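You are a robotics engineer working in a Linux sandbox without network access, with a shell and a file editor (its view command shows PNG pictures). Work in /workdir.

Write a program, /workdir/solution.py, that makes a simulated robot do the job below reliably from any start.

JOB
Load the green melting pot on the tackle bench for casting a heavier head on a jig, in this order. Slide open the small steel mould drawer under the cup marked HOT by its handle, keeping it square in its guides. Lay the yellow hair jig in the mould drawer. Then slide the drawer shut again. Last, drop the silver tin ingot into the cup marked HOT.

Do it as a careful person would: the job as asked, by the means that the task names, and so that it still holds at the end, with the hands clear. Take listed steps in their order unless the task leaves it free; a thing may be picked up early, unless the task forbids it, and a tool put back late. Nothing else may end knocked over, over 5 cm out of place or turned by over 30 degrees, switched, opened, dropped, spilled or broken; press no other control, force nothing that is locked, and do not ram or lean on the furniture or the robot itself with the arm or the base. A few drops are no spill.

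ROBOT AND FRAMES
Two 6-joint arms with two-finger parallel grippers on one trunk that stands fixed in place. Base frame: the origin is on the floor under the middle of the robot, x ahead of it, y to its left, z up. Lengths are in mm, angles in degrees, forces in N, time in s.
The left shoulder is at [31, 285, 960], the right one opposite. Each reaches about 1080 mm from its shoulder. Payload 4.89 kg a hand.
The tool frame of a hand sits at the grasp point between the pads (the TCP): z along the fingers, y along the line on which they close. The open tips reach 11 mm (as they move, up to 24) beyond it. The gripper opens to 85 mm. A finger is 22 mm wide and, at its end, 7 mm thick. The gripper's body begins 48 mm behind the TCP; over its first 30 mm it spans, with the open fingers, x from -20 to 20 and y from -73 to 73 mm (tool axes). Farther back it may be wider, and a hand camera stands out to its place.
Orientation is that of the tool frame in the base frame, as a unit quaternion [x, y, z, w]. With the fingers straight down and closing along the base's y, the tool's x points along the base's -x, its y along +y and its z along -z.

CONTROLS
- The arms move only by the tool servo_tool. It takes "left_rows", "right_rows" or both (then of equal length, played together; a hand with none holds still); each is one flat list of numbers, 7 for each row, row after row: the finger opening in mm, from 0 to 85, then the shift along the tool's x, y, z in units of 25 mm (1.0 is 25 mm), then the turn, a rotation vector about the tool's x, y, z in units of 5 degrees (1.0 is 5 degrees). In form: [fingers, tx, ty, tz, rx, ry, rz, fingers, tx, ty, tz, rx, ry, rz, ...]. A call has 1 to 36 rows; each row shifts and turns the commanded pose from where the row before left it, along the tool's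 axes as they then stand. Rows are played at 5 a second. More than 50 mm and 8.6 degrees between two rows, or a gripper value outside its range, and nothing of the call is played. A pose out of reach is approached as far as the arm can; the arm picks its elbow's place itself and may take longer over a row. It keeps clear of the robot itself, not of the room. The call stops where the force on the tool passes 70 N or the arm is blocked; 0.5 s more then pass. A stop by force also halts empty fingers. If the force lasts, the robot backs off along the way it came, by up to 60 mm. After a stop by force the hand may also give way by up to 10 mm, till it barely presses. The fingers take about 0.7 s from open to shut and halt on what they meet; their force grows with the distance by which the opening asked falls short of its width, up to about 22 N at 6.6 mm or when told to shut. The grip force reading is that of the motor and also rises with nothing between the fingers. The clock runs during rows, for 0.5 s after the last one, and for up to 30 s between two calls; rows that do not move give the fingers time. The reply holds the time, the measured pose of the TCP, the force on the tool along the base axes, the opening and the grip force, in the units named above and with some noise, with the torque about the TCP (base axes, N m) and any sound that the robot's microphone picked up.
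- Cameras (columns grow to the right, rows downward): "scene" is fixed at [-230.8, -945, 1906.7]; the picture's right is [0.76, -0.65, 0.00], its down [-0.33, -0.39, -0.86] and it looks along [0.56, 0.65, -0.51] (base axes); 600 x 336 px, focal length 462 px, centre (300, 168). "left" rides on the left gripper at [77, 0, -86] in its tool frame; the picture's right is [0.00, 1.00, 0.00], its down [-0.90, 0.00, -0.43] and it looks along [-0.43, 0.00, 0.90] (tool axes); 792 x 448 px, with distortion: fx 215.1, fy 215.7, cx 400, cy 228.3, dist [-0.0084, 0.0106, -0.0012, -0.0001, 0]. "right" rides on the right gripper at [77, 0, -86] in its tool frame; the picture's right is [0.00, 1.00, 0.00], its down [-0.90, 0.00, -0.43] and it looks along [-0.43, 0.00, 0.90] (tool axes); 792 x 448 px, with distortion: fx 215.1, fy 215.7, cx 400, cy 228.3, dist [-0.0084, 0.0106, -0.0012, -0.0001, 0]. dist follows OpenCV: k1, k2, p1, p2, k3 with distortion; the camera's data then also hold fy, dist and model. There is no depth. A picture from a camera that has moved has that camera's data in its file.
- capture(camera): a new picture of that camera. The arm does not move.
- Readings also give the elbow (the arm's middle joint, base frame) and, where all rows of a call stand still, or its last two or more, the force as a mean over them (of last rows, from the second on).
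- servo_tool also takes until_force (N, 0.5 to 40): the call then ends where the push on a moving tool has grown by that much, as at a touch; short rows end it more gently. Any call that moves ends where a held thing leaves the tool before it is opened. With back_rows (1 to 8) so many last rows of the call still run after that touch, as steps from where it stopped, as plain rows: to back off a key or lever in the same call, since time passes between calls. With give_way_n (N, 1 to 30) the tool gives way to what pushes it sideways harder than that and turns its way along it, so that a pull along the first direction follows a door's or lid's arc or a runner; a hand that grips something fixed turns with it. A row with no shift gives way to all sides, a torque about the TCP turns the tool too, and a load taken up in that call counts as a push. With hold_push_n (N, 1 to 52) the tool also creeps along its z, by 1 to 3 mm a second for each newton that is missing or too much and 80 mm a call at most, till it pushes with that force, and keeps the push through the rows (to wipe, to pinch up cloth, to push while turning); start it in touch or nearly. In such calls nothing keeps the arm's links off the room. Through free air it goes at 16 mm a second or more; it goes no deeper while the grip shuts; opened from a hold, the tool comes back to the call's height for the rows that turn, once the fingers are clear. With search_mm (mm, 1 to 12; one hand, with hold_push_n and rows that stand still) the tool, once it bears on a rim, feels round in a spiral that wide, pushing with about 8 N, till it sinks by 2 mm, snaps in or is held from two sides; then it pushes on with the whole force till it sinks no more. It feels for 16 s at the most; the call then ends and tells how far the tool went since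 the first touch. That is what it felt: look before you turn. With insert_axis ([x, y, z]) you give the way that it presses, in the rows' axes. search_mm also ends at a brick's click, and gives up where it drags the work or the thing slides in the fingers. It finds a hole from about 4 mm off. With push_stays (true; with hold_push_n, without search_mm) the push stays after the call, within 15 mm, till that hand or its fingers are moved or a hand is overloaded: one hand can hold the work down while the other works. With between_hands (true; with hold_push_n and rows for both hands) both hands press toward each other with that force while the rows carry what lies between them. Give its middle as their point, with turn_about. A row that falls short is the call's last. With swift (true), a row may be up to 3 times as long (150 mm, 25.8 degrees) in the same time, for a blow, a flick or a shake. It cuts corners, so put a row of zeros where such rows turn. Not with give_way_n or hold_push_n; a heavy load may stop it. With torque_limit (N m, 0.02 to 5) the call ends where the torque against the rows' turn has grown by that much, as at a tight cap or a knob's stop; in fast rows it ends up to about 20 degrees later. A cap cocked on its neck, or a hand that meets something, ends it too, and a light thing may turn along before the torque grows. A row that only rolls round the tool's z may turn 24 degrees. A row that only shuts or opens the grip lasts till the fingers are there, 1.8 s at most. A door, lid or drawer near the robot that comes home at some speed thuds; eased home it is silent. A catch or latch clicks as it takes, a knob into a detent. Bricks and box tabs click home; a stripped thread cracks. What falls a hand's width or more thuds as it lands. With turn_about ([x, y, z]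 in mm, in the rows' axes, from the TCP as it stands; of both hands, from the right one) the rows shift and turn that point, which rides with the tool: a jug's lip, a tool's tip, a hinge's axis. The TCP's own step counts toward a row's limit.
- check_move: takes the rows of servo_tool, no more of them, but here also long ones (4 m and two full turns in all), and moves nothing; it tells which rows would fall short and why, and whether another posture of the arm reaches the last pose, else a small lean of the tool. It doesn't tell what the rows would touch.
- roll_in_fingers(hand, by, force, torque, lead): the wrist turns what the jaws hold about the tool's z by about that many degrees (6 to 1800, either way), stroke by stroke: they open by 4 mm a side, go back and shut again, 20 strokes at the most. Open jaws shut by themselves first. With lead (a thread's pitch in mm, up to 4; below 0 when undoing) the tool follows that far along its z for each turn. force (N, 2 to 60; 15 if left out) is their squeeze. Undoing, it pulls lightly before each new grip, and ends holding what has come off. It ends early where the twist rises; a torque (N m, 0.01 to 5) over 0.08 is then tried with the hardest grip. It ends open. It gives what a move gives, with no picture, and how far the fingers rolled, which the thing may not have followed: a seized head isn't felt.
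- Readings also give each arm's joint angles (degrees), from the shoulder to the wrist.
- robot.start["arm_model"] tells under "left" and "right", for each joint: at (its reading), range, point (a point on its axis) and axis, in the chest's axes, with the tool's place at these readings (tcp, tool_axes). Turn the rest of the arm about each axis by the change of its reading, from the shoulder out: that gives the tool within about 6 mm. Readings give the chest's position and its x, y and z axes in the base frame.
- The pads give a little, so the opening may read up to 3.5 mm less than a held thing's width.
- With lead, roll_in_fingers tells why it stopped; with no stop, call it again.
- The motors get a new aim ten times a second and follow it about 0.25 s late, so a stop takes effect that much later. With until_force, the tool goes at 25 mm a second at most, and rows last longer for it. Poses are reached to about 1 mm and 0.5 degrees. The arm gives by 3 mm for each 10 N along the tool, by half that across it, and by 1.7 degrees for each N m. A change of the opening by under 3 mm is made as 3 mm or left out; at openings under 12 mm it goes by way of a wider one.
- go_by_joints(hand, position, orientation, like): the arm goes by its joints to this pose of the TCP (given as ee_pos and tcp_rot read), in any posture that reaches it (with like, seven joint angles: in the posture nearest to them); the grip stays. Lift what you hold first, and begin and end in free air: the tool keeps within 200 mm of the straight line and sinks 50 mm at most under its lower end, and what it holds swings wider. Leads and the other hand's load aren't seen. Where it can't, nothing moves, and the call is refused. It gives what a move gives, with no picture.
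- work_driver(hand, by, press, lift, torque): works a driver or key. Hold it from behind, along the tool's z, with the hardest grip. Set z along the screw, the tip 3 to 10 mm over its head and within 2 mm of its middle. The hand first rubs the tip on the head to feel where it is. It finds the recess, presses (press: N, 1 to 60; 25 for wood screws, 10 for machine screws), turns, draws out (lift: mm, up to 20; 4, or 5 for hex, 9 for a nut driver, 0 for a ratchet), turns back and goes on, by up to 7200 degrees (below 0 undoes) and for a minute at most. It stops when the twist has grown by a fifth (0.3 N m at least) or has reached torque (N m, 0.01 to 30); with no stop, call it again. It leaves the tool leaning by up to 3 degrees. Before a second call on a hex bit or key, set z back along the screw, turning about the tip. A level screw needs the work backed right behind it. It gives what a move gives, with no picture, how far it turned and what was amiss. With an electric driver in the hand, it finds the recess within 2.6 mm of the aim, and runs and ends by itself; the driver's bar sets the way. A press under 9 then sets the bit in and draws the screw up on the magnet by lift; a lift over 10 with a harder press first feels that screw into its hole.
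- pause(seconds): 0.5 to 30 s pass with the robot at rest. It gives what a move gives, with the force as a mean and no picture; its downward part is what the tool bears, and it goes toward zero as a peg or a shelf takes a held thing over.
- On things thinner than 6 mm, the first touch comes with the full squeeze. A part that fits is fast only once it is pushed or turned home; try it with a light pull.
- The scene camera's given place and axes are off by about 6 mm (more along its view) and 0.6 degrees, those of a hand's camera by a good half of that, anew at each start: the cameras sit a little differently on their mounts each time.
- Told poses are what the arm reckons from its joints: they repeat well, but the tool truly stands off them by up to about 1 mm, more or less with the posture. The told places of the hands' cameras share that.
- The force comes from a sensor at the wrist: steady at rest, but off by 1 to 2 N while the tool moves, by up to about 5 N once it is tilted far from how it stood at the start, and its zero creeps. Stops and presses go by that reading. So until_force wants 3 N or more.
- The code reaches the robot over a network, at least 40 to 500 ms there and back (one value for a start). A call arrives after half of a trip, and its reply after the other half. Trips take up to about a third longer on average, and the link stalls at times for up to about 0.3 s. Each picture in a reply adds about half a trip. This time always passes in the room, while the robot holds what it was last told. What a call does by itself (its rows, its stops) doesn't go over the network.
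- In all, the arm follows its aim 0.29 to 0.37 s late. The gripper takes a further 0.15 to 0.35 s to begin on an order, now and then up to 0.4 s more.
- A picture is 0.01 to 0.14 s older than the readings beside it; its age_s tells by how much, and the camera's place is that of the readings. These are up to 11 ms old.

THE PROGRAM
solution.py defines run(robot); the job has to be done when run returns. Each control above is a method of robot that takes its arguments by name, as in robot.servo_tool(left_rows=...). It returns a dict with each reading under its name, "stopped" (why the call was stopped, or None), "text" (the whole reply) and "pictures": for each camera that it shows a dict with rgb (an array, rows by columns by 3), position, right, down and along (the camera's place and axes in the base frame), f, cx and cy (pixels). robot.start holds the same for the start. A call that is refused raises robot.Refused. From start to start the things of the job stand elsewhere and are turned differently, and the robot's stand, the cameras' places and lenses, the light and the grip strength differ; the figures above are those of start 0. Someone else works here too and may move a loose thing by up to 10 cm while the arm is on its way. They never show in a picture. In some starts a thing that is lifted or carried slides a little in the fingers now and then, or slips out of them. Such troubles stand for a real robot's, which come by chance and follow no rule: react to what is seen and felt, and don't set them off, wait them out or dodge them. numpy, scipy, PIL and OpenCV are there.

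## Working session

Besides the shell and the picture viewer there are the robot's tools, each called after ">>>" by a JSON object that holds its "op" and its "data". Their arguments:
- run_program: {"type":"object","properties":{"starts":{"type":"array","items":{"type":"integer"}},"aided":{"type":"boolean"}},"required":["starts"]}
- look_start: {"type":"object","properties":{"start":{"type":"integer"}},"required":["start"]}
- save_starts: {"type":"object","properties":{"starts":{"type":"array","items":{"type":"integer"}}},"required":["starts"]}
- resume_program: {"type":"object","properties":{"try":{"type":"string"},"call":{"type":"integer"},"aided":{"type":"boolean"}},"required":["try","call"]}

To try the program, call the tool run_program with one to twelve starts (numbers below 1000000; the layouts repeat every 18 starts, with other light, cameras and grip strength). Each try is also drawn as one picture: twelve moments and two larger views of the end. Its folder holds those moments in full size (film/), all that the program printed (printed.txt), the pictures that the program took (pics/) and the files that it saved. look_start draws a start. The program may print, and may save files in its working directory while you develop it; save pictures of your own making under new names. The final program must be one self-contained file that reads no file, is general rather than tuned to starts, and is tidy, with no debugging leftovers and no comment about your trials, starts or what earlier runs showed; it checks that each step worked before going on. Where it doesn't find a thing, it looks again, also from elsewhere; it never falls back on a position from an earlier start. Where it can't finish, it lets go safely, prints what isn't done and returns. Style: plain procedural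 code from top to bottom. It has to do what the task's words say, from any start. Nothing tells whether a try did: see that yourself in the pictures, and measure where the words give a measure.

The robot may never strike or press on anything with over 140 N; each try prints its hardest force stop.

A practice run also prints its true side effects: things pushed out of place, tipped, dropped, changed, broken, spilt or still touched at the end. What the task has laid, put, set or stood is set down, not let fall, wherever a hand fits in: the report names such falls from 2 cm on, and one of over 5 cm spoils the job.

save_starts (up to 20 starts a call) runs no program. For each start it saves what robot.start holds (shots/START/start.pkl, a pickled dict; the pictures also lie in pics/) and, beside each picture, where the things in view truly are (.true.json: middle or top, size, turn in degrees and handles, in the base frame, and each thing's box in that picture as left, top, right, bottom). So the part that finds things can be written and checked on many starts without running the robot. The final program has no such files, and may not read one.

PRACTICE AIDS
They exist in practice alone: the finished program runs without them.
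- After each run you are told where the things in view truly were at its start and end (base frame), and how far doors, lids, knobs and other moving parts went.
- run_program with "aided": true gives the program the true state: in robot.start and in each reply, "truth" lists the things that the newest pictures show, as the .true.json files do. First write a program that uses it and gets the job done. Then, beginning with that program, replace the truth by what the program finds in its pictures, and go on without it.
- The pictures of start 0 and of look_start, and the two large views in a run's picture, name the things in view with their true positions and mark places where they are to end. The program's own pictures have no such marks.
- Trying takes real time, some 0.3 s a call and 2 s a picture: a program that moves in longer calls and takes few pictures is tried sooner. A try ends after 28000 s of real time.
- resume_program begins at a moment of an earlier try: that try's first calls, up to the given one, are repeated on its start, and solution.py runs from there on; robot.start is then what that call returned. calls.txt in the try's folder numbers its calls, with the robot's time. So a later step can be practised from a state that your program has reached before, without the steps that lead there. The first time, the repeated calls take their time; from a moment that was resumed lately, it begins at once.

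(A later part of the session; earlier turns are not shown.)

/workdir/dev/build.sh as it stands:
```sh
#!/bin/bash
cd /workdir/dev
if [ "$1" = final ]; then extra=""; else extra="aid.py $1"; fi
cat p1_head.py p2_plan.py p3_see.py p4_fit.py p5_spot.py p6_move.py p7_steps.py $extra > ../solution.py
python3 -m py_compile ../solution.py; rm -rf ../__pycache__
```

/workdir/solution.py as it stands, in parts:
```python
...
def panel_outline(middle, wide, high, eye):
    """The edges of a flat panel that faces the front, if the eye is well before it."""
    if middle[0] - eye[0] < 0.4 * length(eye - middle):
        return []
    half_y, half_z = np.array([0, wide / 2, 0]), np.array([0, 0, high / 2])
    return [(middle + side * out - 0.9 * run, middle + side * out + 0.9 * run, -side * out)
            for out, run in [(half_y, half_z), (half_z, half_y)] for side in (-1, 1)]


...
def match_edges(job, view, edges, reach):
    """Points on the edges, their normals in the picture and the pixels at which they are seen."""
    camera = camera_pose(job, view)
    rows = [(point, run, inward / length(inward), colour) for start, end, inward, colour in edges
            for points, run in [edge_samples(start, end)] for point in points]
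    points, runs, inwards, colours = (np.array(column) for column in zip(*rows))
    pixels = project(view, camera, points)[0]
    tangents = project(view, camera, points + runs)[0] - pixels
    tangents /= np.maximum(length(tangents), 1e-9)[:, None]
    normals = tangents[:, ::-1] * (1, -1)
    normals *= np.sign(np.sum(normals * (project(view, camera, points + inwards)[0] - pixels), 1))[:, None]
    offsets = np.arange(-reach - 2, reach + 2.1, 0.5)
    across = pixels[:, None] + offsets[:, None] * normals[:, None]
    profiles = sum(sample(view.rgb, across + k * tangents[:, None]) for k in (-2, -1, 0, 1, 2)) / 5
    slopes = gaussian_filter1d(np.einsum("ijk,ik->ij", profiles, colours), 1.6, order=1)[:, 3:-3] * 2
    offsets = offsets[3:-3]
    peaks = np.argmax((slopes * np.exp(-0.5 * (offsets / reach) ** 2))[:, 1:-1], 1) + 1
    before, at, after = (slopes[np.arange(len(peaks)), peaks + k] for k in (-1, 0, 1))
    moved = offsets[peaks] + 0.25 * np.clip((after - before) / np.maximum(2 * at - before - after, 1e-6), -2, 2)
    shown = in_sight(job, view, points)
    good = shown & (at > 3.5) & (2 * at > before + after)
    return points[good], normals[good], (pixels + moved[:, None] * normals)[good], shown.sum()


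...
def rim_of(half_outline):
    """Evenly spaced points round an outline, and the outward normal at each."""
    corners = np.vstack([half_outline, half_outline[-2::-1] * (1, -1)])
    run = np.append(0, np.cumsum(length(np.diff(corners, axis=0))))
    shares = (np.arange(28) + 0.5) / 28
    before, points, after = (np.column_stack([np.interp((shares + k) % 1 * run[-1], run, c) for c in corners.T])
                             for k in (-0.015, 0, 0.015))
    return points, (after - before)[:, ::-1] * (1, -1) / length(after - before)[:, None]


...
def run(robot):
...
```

```bash
cd /workdir && sed -n 800,1130p solution.py
```

```text
    The skirt is the shift at which the foot of the thing's sides is seen; partners lie beyond that.
    """
    places = np.atleast_2d(places)
    angles = np.radians(places[:, 2])
    turns = np.stack([np.cos(angles), np.sin(angles), -np.sin(angles), np.cos(angles)], 1).reshape(-1, 2, 2)
    points, normals = rim[0] @ turns + places[:, None, :2], rim[1] @ turns
    beyond = outside + np.maximum(normals @ skirt, 0)
    return np.array([points - inside * normals, points + beyond[..., None] * normals])


def tones_of(view, weights):
    tones = np.log(view.rgb + 6) @ np.array(weights, np.float32)
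    tones[view.covered > 0] = np.nan
    return tones


def tone_map(job, view, area, height, weights):
    """A picture's tones on a level plane, a pixel for each mm from the area's corner on; NaN where unseen."""
    camera = camera_pose(job, view)
    x, y = np.meshgrid(np.arange(area[0], area[1]), np.arange(area[2], area[3]))
    points = np.dstack([x, y, np.full(x.shape, height)])
    pixels, depths = project(view, camera, points)
    pixels[(depths < 30) | (length(points - camera[:3, 3]) > min(2.2 * (camera[2, 3] - height), 560))] = -10
    return cv2.GaussianBlur(sample(tones_of(view, weights), pixels, np.nan), (5, 5), 1.3)


def likely_places(tones, rim, border):
    """The (x, y, yaw) in a tone map at which an outline roughly fits, the best first."""
    def seen_at(offset):
        x, y = border + np.round(offset).astype(int)
        return tones[y:y + len(tones) - 2 * border:3, x:x + tones.shape[1] - 2 * border:3]

    yaws = np.arange(0, 180, 10)
    scores = np.array([np.mean([np.fmin(np.fmax(seen_at(inner) - seen_at(outer), 0), 1)
                                for inner, outer in zip(*probes(rim, (0, 0, yaw), 3.5, 7)[:, 0])], 0) for yaw in yaws])
    best = cv2.GaussianBlur(scores.max(0), (3, 3), 0.7)
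    rows, columns = np.nonzero((best == cv2.dilate(best, np.ones((7, 7)))) & (best > 0.3))
    places = np.column_stack([border + 3 * columns, border + 3 * rows, yaws[scores[:, rows, columns].argmax(0)]])
    return places[np.argsort(-best[rows, columns])][:30]


def places_round(place, along, across, yaws):
    steps = np.array(list(product(along, across, yaws)), float)
    return place + steps @ turn("z", place[2]).T


def match_look(job, view, look, ground):
    """The (score, (x, y, yaw)) at which a look fits a ground. A clear step on all four sides scores 1."""
    (outline, height, depth, likelihood), (area, floor, weights) = look, ground
    rim, border, eye = rim_of(outline), 50, camera_pose(job, view)[:3, 3]
    corner = np.array([area[0] - border, area[2] - border, 0])
    tones = tone_map(job, view, np.add(area, (-border, border, -border, border)), floor + height, weights)
    sides = np.argmax(rim[1] @ [(1, 0, -1, 0), (0, 1, 0, -1)], 1)

    def steps(places, inside, outside):
        skirt = (eye - corner - places[0])[:2] * depth / (eye[2] - floor)
        pairs = probes(rim, places, inside, outside, skirt)
        tone = sample(tones, pairs.reshape(-1, len(sides), 2), np.nan).reshape(pairs.shape[:3])
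        return tone[0] - tone[1], pairs

    def shown(place):
        """Which pairs of probes have nothing before them, and only the ground behind them."""
        (step,), pairs = steps(place[None], 3.5, 6)
        points = np.insert(pairs.reshape(-1, 2) + corner[:2], 2, floor + height, 1)
        behind = points + (points - eye) * height / (eye[2] - floor - height)
        free = (box_distance(behind, [(*area, floor - 1, floor + 1)]) < 0) & in_sight(job, view, behind)
        return free.reshape(2, -1).all(0) & np.isfinite(step)

    matches = []
    for place in islice((place for place in likely_places(tones, rim, border) if shown(place).mean() > 0.25), 4):
        for gaps, *ranges in [((3.5, 6), range(-36, 37, 3), (-3, 0, 3), range(-10, 11, 5)),
                              ((2, 2.5), range(-6, 7), range(-4, 5), [*range(-6, 7, 2), *range(174, 187, 2)])]:
            tried = places_round(place, *ranges)
            place = tried[np.argmax(np.tanh(np.fmax(steps(tried, *gaps)[0], 0) / 1.5).sum(1))]
        used = shown(place)
        clear = np.where(used, np.clip(steps(place[None], 3.5, 6)[0][0], 0, 1), 0.6)
        by_side = [clear[sides == side].mean() for side in range(4)]
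        score = likelihood * (np.mean(by_side) + min(by_side)) / 2 * ramp(used.mean(), 0.0, 0.45)
        matches.append((score, place + corner))
    return matches


def sightings(job, view, name):
    """The (score, pose) of each place at which a picture may show a thing."""
    if name not in view.sightings:
        half_height = THINGS[name].size[2] / 2
        view.sightings[name] = [(score, pose_at((x, y, ground[1] + half_height), turn("z", yaw)))
                                for ground in grounds(job, name) for look in LOOKS[name]
                                for score, (x, y, yaw) in match_look(job, view, look, ground) if score > 0.55]
    return view.sightings[name]


def same_place(first, second):
    distance, angle = apart(first, second)
    return distance < 8 and min(angle, 180 - angle) < 15


def spot(job, name, views):
    """Note where the pictures show a thing, if they do. A match counts for less far from its last place.

    A faint match must agree with that place, or with a match in a picture from elsewhere.
    """
    known = job.things.get(name)
    found = [(score if known is None else score - max(apart(pose, known)[0] - 120, 0) / 1000, pose, view)
             for view in views for score, pose in sightings(job, view, name)]
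    for score, pose, view in sorted(found, key=lambda entry: -entry[0]):
        unmoved = known is not None and same_place(pose, known)
        agreed = any(same_place(pose, other) and apart(view.told, by.told)[0] > 80 for _, other, by in found)
        if unmoved or agreed or score > 0.8:
            turned = unmoved and apart(pose, known)[1] > 90
            job.things[name] = pose @ pose_at((0, 0, 0), turn("z", 180 * turned))
            return True
    return False


def bright_area_in_cup(job, view):
    """How many square mm of something bright a picture shows low in the black cup."""
    grid = np.array(list(product(range(-48, 49, 2), repeat=2)), float)
    points = np.insert(grid[length(grid) < 48] + CUP_CENTRE, 2, CUP_FLOOR + 16, 1)
    camera = camera_pose(job, view)
    in_mouth = points + (camera[:3, 3] - points) * (CUP_RIM - points[0, 2]) / (camera[2, 3] - points[0, 2])
    points = points[(length(in_mouth[:, :2] - CUP_CENTRE) < CUP_INSIDE - 5) & in_sight(job, view, points)]
    if len(points) < 500:
        return 0
    tones = sample(tones_of(view, BRIGHTER), project(view, camera, points)[0][None], np.nan)
    return 4 * np.sum(tones > np.nanpercentile(tones, 25) + 1.3)


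def seen_travel(job, view):
    """How far the drawer stands open, by the gleaming top edge of its front; None if that does not show."""
    camera, tones = camera_pose(job, view), cv2.GaussianBlur(tones_of(view, WHITER), (3, 3), 0.8)
    travels = np.arange(-10, DRAWER_TRAVEL + 10, 0.5)
    x, y = np.meshgrid(DRAWER_GLEAM - travels, np.linspace(-56, 56, 29))
    edge = np.dstack([x, y, np.full(x.shape, DRAWER_FRONT[5])])
    before, on, behind = (sample(tones, project(view, camera, edge + (shift, 0, 0))[0], np.nan) for shift in (-7, 0, 7))
    gleam = gaussian_filter1d(np.percentile(np.nan_to_num(on - np.maximum(before, behind)), 40, axis=0), 2)
    peaks = find_peaks(gleam, height=max(0.25, 0.6 * gleam.max()))[0]
    return travels[peaks[-1]] if len(peaks) else None


# ---------------------------------------------------------------------------------------------
# Moving
# ---------------------------------------------------------------------------------------------

def measured_pose(job, hand):
    """The pose of a hand as last read, in the base frame."""
    axes = Rotation.from_quat(job.reading[hand + "_tcp_rot"]).as_matrix()
    return pose_at(job.reading[hand + "_ee_pos"], axes)


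def play(job, hand, poses, gap, **options):
    """Send a hand through poses in the pot's frame, a row for each. Gives whether it went all the way."""
    job.gap[hand] = gap
    for first in range(0, len(poses), 36):
        rows = []
        for pose in poses[first:first + 36]:
            step = np.linalg.inv(tool_pose(job, hand)) @ pose
            rows += [gap, *step[:3, 3] / 25, *Rotation.from_matrix(step[:3, :3]).as_rotvec(degrees=True) / 5]
            job.aim[hand] = job.pot @ pose
        job.reading.update(job.robot.servo_tool(**{hand + "_rows": [float(number) for number in rows]}, **options))
        distance, angle = apart(measured_pose(job, hand), job.aim[hand])
        if job.reading["stopped"] or distance > 12 or angle > 5:
            job.aim[hand] = measured_pose(job, hand)
            return False
    return True


def finger_gap(job):
    return job.reading[job.hand + "_finger_gap"]


def set_fingers(job, gap):
    """Open or shut the working hand where it stands; gives the opening that it reached."""
    play(job, job.hand, [tool_pose(job, job.hand)] * 3, gap)
    return finger_gap(job)


def note_beneath(job, ground):
    """Note the load as lying flat on the ground under the hand."""
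    name, held = job.load.name, tool_pose(job, job.hand) @ job.load.in_tool
    job.things[name] = pose_at((*held[:2, 3], ground + THINGS[name].size[2] / 2), turn("z", yaw_of(held)))
    job.load = None


def still_held(job):
    """Whether there is a load between the fingers. Fingers that may be closing are given time first."""
    if job.load and (job.reading["stopped"] or finger_gap(job) < job.load.width - 3):
        job.load.width = set_fingers(job, 0)
        if job.load.width < 6:
            print(f"The {job.load.name} slipped out of the fingers.")
            note_beneath(job, 0.0)
    return job.load is not None


def glide(job, corners):
    """Take the working hand through free air. Gives whether it arrived, with its load if it had one."""
    hand, poses = job.hand, [tool_pose(job, job.hand)]
    for corner in corners:
        poses += straight_way(job, hand, poses[-1], corner, 35, 7) + [corner]
    arrived = play(job, hand, poses[1:] + poses[-1:], job.gap[hand])
    if job.reading["stopped"] and "left the tool" not in job.reading["stopped"]:
        raise CannotFinish(f"the {hand} arm met something on its way")
    distance, angle = apart(measured_pose(job, hand), job.aim[hand])
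    if arrived and (distance > 1.5 or angle > 1):
        job.aim[hand] = measured_pose(job, hand)
        arrived = play(job, hand, straight_way(job, hand, tool_pose(job, hand), corners[-1], 35, 7), job.gap[hand])
    return (job.load is None or still_held(job)) and arrived


def draw_back(job, distance):
    return glide(job, [drawn_back(tool_pose(job, job.hand), distance)])


def go_to(job, goal):
    """Take the working hand to a pose, round all that is known. Gives False if it lost its load on the way."""
    load = job.load
    for _ in range(3):
        route = plan_route(job, goal)
        if route is not None and (glide(job, route) or job.load is not load):
            return job.load is load
    raise CannotFinish(f"the {job.hand} arm has no free way to where it is needed")


def stand_off(job, pose, distance, gap):
    """Bring the empty hand that far short of a pose, with its fingers that far open."""
    go_to(job, drawn_back(pose, distance))
    if job.gap[job.hand] != gap:
        set_fingers(job, gap)


def feel_to(job, goal, step=4.0, force=5.0):
    """Go straight and slowly until something pushes back. Gives how far short of the goal it ended."""
    hand = job.hand
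    play(job, hand, straight_way(job, hand, tool_pose(job, hand), goal, step, 2), job.gap[hand], until_force=force)
    return apart(measured_pose(job, hand), job.pot @ goal)[0]


def park(job):
    """Draw the working hand back beside the robot, clear of the bench and of the other hand."""
    places = [(300, 430), (250, 400), (260, 330), (220, 280)]
    options = [(cost, np.linalg.inv(job.pot) @ pose_at((x, y * SIDE[job.hand], 1290), FINGERS_DOWN))
               for cost, (x, y) in enumerate(places)]
    pose = best_option(options, lambda pose: clearance(job, job.hand, [pose], WIDE_OPEN), 0, 40, 0.2)[0]
    if pose is None:
        raise CannotFinish(f"there is no room to park the {job.hand} arm")
    go_to(job, pose)


# ---------------------------------------------------------------------------------------------
# Looking
# ---------------------------------------------------------------------------------------------

def take_view(job, camera):
    job.reading.update(job.robot.capture(camera=camera))
    return make_view(camera, job.reading["pictures"][camera], job.reading.get(camera + "_finger_gap"))


def look_at(job, point, distance, **choices):
    """A picture of the point from the working hand, in a list that is empty if it cannot get there."""
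    pose = plan_look(job, job.hand, np.array(point, float), distance, **choices)
    route = None if pose is None else plan_route(job, pose)
    if route is None:
        return []
    if glide(job, route) and job.gap[job.hand] != WIDE_OPEN:
        set_fingers(job, WIDE_OPEN)
    return [take_view(job, job.hand)]


def glance(job):
    """A picture from where the working hand stands; loose things that it shows elsewhere are noted there."""
    views = [take_view(job, job.hand)]
    for name, known in job.things.items():
        if spot(job, name, views) and same_place(job.things[name], known):
            job.things[name] = known
    return views


def locate(job, name, views):
    """Find a loose thing: in these fresh pictures, else where it was last, else all over the bench."""
    places = [job.things[name][:3, 3]] if name in job.things else []
    looks = product(places + BENCH_PARTS, (range(-60, 61, 30), range(90, 271, 30)))
    while not spot(job, name, views):
        place, facings = next(looks, (None, None))
        if place is None:
            raise CannotFinish(f"the {name} was not found")
        views = views + look_at(job, place, 280, facings=facings)


def find_pot(job):
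    """Raise both cameras toward the bench, in one direction after another, until the pot is found."""
    views = [make_view(camera, picture, WIDE_OPEN) for camera, picture in job.robot.start["pictures"].items()]
    points = {hand: job.aim[hand][:3, 3] for hand in SIDE}
    for heading, lean in [(0, 30), (25, 40), (-25, 40), (0, 10)]:
        for hand in SIDE:
            goal = pose_at(points[hand], tool_axes(heading, lean, heading))
            play(job, hand, straight_way(job, hand, job.aim[hand], goal, 30, 7) + [goal] * 2, WIDE_OPEN)
        job.views = [take_view(job, hand) for hand in SIDE]
        pot = rough_pot(views + job.views)
        if pot is not None:
            job.pot = pot
            if fit_pot(job, job.views, (12, 8, 5, 3)) > 0.4:
                return
        job.pot, job.mount = np.eye(4), {hand: np.zeros(6) for hand in SIDE}
        views = [take_view(job, "scene")] + job.views
    raise CannotFinish("the melting pot was not found")


def choose_hand(job):
    """The hand that works the drawer and reaches the cup with the most ease."""
    costs = {hand: plan_handle(job, hand)[1] + plan_drop(job, hand, usual_load("ingot"))[1] for hand in SIDE}
    hand = min(costs, key=costs.get)
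    if costs[hand] == np.inf:
        raise CannotFinish("neither arm reaches both the drawer and the cup")
    return hand


def use_hand(job, hand):
    """Make this the working hand: park the other, and measure the pot from three sides. Gives the pictures."""
    job.hand = other_hand(hand)
    park(job)
    job.hand = hand
    views = look_at(job, (10, -20, 30), 300, facings=(0, 20, -20), leans=(25, 35, 15, 45))
    views += look_at(job, (-10, -60, 30), 340, facings=(90, 70, 110, 50), leans=(0, 15, 30))
    views += look_at(job, (20, 30, 30), 320, facings=(-90, -70, -110, -50), leans=(15, 0, 30))
    job.views += views
    if not views or fit_pot(job, job.views, (6, 4, 3)) < 0.4:
        raise CannotFinish("the pot could not be measured from close by")
    return views
```

```bash
cd /workdir && sed -n 1130,1409p solution.py
```

```text
# ---------------------------------------------------------------------------------------------
# Handling the loose things
# ---------------------------------------------------------------------------------------------

def can_grip(job, hand, name, plain, travel=None):
    return plan_grip(job, hand, name, plain, travel)[0] is not None


def reach_for(job, name, plain):
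    """Bring the open hand close over a thing, and follow it if it moves. Gives the way to grip it, or None."""
    for _ in range(6):
        planned, way = job.things[name], plan_grip(job, job.hand, name, plain)[0]
        if way is None:
            return None
        stand_off(job, grip_pose(name, planned, way), HOVER, way.gap)
        locate(job, name, glance(job))
        aimed = job.things[name]
        pose = grip_pose(name, aimed, way)
        room = clearance(job, job.hand, approach_poses(pose, HOVER), way.gap, touching=name)
        if same_place(aimed, planned) and room > 1:
            stand_off(job, pose, HOVER, way.gap)
            draw_back(job, 35 - HOVER)
            glance(job)
            if job.things[name] is aimed:
                return way
            draw_back(job, HOVER - 35)
    return None


def try_pick(job, name, plain):
    """One try to lift a thing. Gives whether it is in the hand; if not, it has been found anew."""
    way = reach_for(job, name, plain)
    if way is None:
        return False
    pose = grip_pose(name, job.things[name], way)
    width = set_fingers(job, 0) if feel_to(job, pose) < 4 else 0
    least, most = (way.across - 12, way.across + 4) if way.lengthwise else THINGS[name].holds
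    if least < width < most:
        job.load, job.missed = load_after(name, job.things.pop(name), way), []
        job.load.width = width
        draw_back(job, 45)
    else:
        job.missed.append(way)
    if job.load is None:
        set_fingers(job, way.gap)
        glide(job, [drawn_back(pose, HOVER)])
        locate(job, name, glance(job))
    return job.load is not None


def let_go(job, ground, spare):
    """Open the hand by that much if it still holds its load, and draw it back. Gives whether it did hold it."""
    held = still_held(job)
    if held:
        gap = min(job.load.width + spare, WIDE_OPEN)
        note_beneath(job, ground)
        set_fingers(job, gap)
    draw_back(job, 70)
    return held


def set_down(job, places):
    """Lower the load on to one of the (cost, point) places until it touches, and let go.

    Gives False if there is no room for that, or if the load slipped out before.
    """
    pose = plan_lay(job, job.hand, job.load, places)[0]
    if pose is None or not go_to(job, drawn_back(pose, 32)):
        return False
    feel_to(job, drawn_back(pose, 5))
    if not job.reading["stopped"]:
        feel_to(job, shifted(pose, (0, 0, -2)), step=1.2, force=4)
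    return let_go(job, places[0][1][2], 16)


def set_aside(job):
    """Put what the hand still holds on a free place of the bench."""
    if job.load:
        set_down(job, free_places(job, tool_pose(job, job.hand)[:3, 3]))
    if job.load:
        raise CannotFinish(f"there is no room to set the {job.load.name} down")


def hand_for(job, name):
    """The working hand if it can grip a thing in any way, else the other one if that can, else None."""
    return next((hand for hand in (job.hand, other_hand(job.hand)) if can_grip(job, hand, name, False)), None)


def move_aside(job, name):
    """One try to put a thing where it is easy to take and not in the drawer's way."""
    working, able = job.hand, hand_for(job, name)
    if able is None:
        raise CannotFinish(f"the {name} lies where no hand can grip it")
    if able != working:
        use_hand(job, able)
    if try_pick(job, name, False):
        set_aside(job)
        locate(job, name, glance(job))
    if able != working:
        use_hand(job, working)


def pick_up(job, name):
    """Get a thing into the working hand with a plain grip, making room for that first where needed."""
    for _ in range(TRIES):
        if len(job.missed) < 3 and can_grip(job, job.hand, name, True):
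            if try_pick(job, name, True):
                return
        elif job.travel > 0 and hand_for(job, name) is None:
            shut_drawer(job)
            open_drawer(job)
        else:
            move_aside(job, name)
    raise CannotFinish(f"the {name} could not be picked up")


# ---------------------------------------------------------------------------------------------
# The drawer
# ---------------------------------------------------------------------------------------------

def in_drawers_way(job, name):
    balls = thing_balls(name, job.things[name])
    swept = (-DRAWER_TRAVEL - 35, 30, -40, 40, 0, 60), (DRAWER_FRONT[0] - DRAWER_TRAVEL, 38, -63, 63, 0, 60)
    return np.min(box_distance(balls[:, :3], swept) - balls[:, 3]) < 8


def note_travel(job, views):
    """Take the drawer's travel from the pictures where they differ from what was known."""
    for view in views:
        seen = seen_travel(job, view)
        if seen is not None and abs(seen - job.travel) > 4:
            job.travel = seen


def work_handle(job, grip, goal):
    """Slide the gripped handle along the guides, with no more force than it takes, and ease it to its stop."""
    way = 1 if goal > 0 else -1
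    for force in (12, 12, 20, 30, 40, 40):
        lag = tool_pose(job, job.hand)[0, 3] - (grip[0, 3] - job.travel)
        beyond, step = (4, 0.8) if way * (goal - job.travel) < 12 else (-6, 4)
        feel_to(job, shifted(grip, (lag - goal - way * beyond, 0, 0)), step, force)
        job.travel = grip[0, 3] - (np.linalg.inv(job.pot) @ measured_pose(job, job.hand))[0, 3]
        if abs(finger_gap(job) - HANDLE_WIDTH) > 4 or (beyond > 0 and way * (goal - job.travel) < 4):
            break
    play(job, job.hand, [shifted(grip, (-job.travel, 0, 0))], 0)


def move_drawer(job, goal):
    """Slide the drawer by its handle to its stop at that travel; this is both felt and seen."""
    for _ in range(4):
        grip = plan_handle(job, job.hand)[0]
        if grip is None:
            raise CannotFinish("there is no room for the hand at the drawer's handle")
        at_handle = shifted(grip, (-job.travel, 0, 0))
        stand_off(job, at_handle, 70, HANDLE_GAP)
        draw_back(job, -40)
        if feel_to(job, at_handle) < 4 and abs(set_fingers(job, 0) - HANDLE_WIDTH) < 4:
            work_handle(job, grip, goal)
        set_fingers(job, HANDLE_GAP)
        draw_back(job, 70)
        note_travel(job, glance(job))
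        if abs(job.travel - goal) < 4:
            job.travel = goal
            return
    raise CannotFinish("the drawer does not slide all the way")


# ---------------------------------------------------------------------------------------------
# The steps of the job
# ---------------------------------------------------------------------------------------------

def get_bearings(job):
    find_pot(job)
    views = use_hand(job, choose_hand(job))
    for name in THINGS:
        locate(job, name, views)


def open_drawer(job):
    """Clear the drawer's way, see to it that the jig can be taken afterwards, and pull the drawer out."""
    for _ in range(TRIES):
        awkward = [name for name in THINGS if in_drawers_way(job, name)]
        if not can_grip(job, job.hand, "jig", True, DRAWER_TRAVEL):
            awkward.append("jig")
        if not awkward:
            move_drawer(job, DRAWER_TRAVEL)
            return
        move_aside(job, awkward[0])
    raise CannotFinish("the drawer's way could not be cleared")


def jig_in_tray(job):
    centres = thing_balls("jig", job.things["jig"])[:, :3] + (job.travel, 0, 0)
    return centres[0, 2] > TRAY_FLOOR and np.all(box_distance(centres, TRAY_WALLS + [DRAWER_FRONT]) > 2)


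def lay_jig(job):
    """Lay the jig on the drawer's floor. One that fell in by itself is taken up and laid, if it can be."""
    for _ in range(TRIES):
        pick_up(job, "jig")
        laid = set_down(job, tray_places(job.travel))
        set_aside(job)
        locate(job, "jig", glance(job))
        if jig_in_tray(job) and (laid or not can_grip(job, job.hand, "jig", True)):
            del job.things["jig"]
            return
    raise CannotFinish("the jig could not be got into the drawer")


def shut_drawer(job):
    move_drawer(job, 0.0)


def ingot_in_cup(job):
    """Whether the ingot shows in the cup, from where the hand stands or else from right above."""
    if bright_area_in_cup(job, take_view(job, job.hand)) > 400:
        return True
    return any(bright_area_in_cup(job, view) > 400 for view in look_at(job, (*CUP_CENTRE, CUP_FLOOR + 16), 220))


def drop_ingot(job):
    """Let the ingot go low in the cup. If it does not go in as it is held, it is put down and taken anew."""
    for _ in range(TRIES):
        pick_up(job, "ingot")
        pose = plan_drop(job, job.hand, job.load)[0]
        if pose is not None and go_to(job, drawn_back(pose, 60)):
            if feel_to(job, pose) < 12 or not still_held(job):
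                let_go(job, CUP_FLOOR, 10)
            else:
                glide(job, [drawn_back(pose, 60)])
        if job.load is None and ingot_in_cup(job):
            del job.things["ingot"]
            return
        set_aside(job)
        locate(job, "ingot", glance(job))
    raise CannotFinish("the ingot could not be got into the cup")


def check_drawer(job):
    note_travel(job, look_at(job, (30, 0, 60), 280, facings=(0, 20, -20), leans=(25, 35, 15, 45)))
    if job.travel > 0:
        shut_drawer(job)


def let_go_safely(job):
    """Put down what the hand still holds, on a free place or else on what is right beneath, and draw back."""
    with suppress(CannotFinish):
        set_aside(job)
    if job.load:
        here = tool_pose(job, job.hand)
        feel_to(job, shifted(here, (0, 0, -here[2, 3])))
        let_go(job, 0.0, 16)
    set_fingers(job, max(job.gap[job.hand], HANDLE_GAP))
    park(job)


def run(robot):
    job = SimpleNamespace(robot=robot, reading=dict(robot.start), views=[], pot=np.eye(4), travel=0.0, things={},
                          hand=None, load=None, missed=[], gap=dict.fromkeys(SIDE, WIDE_OPEN),
                          mount={hand: np.zeros(6) for hand in SIDE})
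    job.aim = {hand: measured_pose(job, hand) for hand in SIDE}
    steps = {"find the pot, the jig and the ingot": get_bearings,
             "open the drawer": open_drawer,
             "lay the jig in the drawer": lay_jig,
             "shut the drawer": shut_drawer,
             "drop the ingot into the cup": drop_ingot,
             "check that the drawer is still shut": check_drawer,
             "draw the hand back": park}
    left = list(steps)
    try:
        for what, step in steps.items():
            step(job)
            left.remove(what)
        print("Done: the jig lies in the shut drawer and the ingot in the cup.")
    except (CannotFinish, robot.Refused) as trouble:
        print(f"Stopped, as {trouble}. Not done: {'; '.join(left)}.")
        with suppress(CannotFinish, robot.Refused):
            if job.hand:
                let_go_safely(job)
```

```bash
cd /workdir && cat > dev/lint.py <<'EOF'
import ast, builtins, collections, re
src = open('/workdir/solution.py').read()
tree = ast.parse(src)
loads = collections.Counter(n.id for n in ast.walk(tree) if isinstance(n, ast.Name) and isinstance(n.ctx, ast.Load))
top = []
for n in tree.body:
    if isinstance(n, (ast.FunctionDef, ast.ClassDef)): top.append(n.name)
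    elif isinstance(n, ast.Assign):
        top += [m.id for t in n.targets for m in ast.walk(t) if isinstance(m, ast.Name)]
    elif isinstance(n, (ast.Import, ast.ImportFrom)): top += [a.asname or a.name for a in n.names]
print('unused top:', [t for t in top if not loads[t]])
print('dups:', [k for k, v in collections.Counter(top).items() if v > 1])
for f in tree.body:
    if isinstance(f, ast.FunctionDef):
        stores = {n.id for n in ast.walk(f) if isinstance(n, ast.Name) and isinstance(n.ctx, ast.Store)}
        stores |= {a.arg for n in ast.walk(f) if isinstance(n, ast.arguments) for a in n.args + ([n.kwarg] if n.kwarg else [])}
        stores |= {n.name for n in ast.walk(f) if isinstance(n, ast.FunctionDef) and n is not f}
        stores |= {n.name for n in ast.walk(f) if isinstance(n, ast.ExceptHandler) and n.name}
        ld = {n.id for n in ast.walk(f) if isinstance(n, ast.Name) and isinstance(n.ctx, ast.Load)}
        un = stores - ld - {'_'}
        und = ld - stores - set(top) - set(dir(builtins))
        sh = stores & set(top)
        if un or und or sh: print(f.name, 'unused', un, 'undefined', und, 'shadows', sh)
print('long:', [i + 1 for i, l in enumerate(src.splitlines()) if len(l) > 120])
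print('io:', re.findall(r'\b(open\(|pickle|truth|imwrite|np\.save|np\.load|start \d)', src))
EOF
python3 dev/lint.py; cp solution.py dev/final_v1.py; md5sum solution.py
```

```text
unused top: []
dups: []
panel_outline unused set() undefined set() shadows {'run'}
match_edges unused set() undefined set() shadows {'run'}
rim_of unused set() undefined set() shadows {'run'}
long: []
io: []
33856ee4cc99f4ecc77684b18e62d6ac  solution.py
```

```bash
cd /workdir/dev && python3 - <<'EOF'
import re
def sub(path, pairs):
    s = open(path).read()
    for a, b in pairs:
        assert s.count(a) == 1, (path, a, s.count(a))
        s = s.replace(a, b)
    open(path, 'w').write(s)
import glob
allsrc = {p: open(p).read() for p in sorted(glob.glob('p[0-9]_*.py'))}
pairs = [
 ("middle + side * out - 0.9 * run, middle + side * out + 0.9 * run, -side * out)", "middle + side * out - 0.9 * along, middle + side * out + 0.9 * along, -side * out)"),
 ("for out, run in [(half_y, half_z)", "for out, along in [(half_y, half_z)"),
 ("rows = [(point, run, inward", "rows = [(point, along, inward"),
 ("for points, run in [edge_samples", "for points, along in [edge_samples"),
 ("points, runs, inwards, colours = ", "points, alongs, inwards, colours = "),
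 ("points + runs)[0]", "points + alongs)[0]"),
 ("    run = np.append(0, np.cumsum(", "    arc = np.append(0, np.cumsum("),
 ("(shares + k) % 1 * run[-1], run, c)", "(shares + k) % 1 * arc[-1], arc, c)"),
]
for a, b in pairs:
    ps = [p for p, s in allsrc.items() if a in s]
    assert len(ps) == 1, (a, ps)
    sub(ps[0], [(a, b)])
EOF
./build.sh final && python3 lint.py && diff final_v1.py ../solution.py; cp ../solution.py final_v1.py; md5sum ../solution.py
```

```text
unused top: ['run']
dups: []
long: []
io: []
706,707c706,707
<     return [(middle + side * out - 0.9 * run, middle + side * out + 0.9 * run, -side * out)
<             for out, run in [(half_y, half_z), (half_z, half_y)] for side in (-1, 1)]
---
>     return [(middle + side * out - 0.9 * along, middle + side * out + 0.9 * along, -side * out)
>             for out, along in [(half_y, half_z), (half_z, half_y)] for side in (-1, 1)]
728,730c728,730
<     rows = [(point, run, inward / length(inward), colour) for start, end, inward, colour in edges
<             for points, run in [edge_samples(start, end)] for point in points]
<     points, runs, inwards, colours = (np.array(column) for column in zip(*rows))
---
>     rows = [(point, along, inward / length(inward), colour) for start, end, inward, colour in edges
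>             for points, along in [edge_samples(start, end)] for point in points]
>     points, alongs, inwards, colours = (np.array(column) for column in zip(*rows))
732c732
<     tangents = project(view, camera, points + runs)[0] - pixels
---
>     tangents = project(view, camera, points + alongs)[0] - pixels
791c791
<     run = np.append(0, np.cumsum(length(np.diff(corners, axis=0))))
---
>     arc = np.append(0, np.cumsum(length(np.diff(corners, axis=0))))
793c793
<     before, points, after = (np.column_stack([np.interp((shares + k) % 1 * run[-1], run, c) for c in corners.T])
---
>     before, points, after = (np.column_stack([np.interp((shares + k) % 1 * arc[-1], arc, c) for c in corners.T])
df25894de76410e89471df84e9ae8f8f  ../solution.py
```

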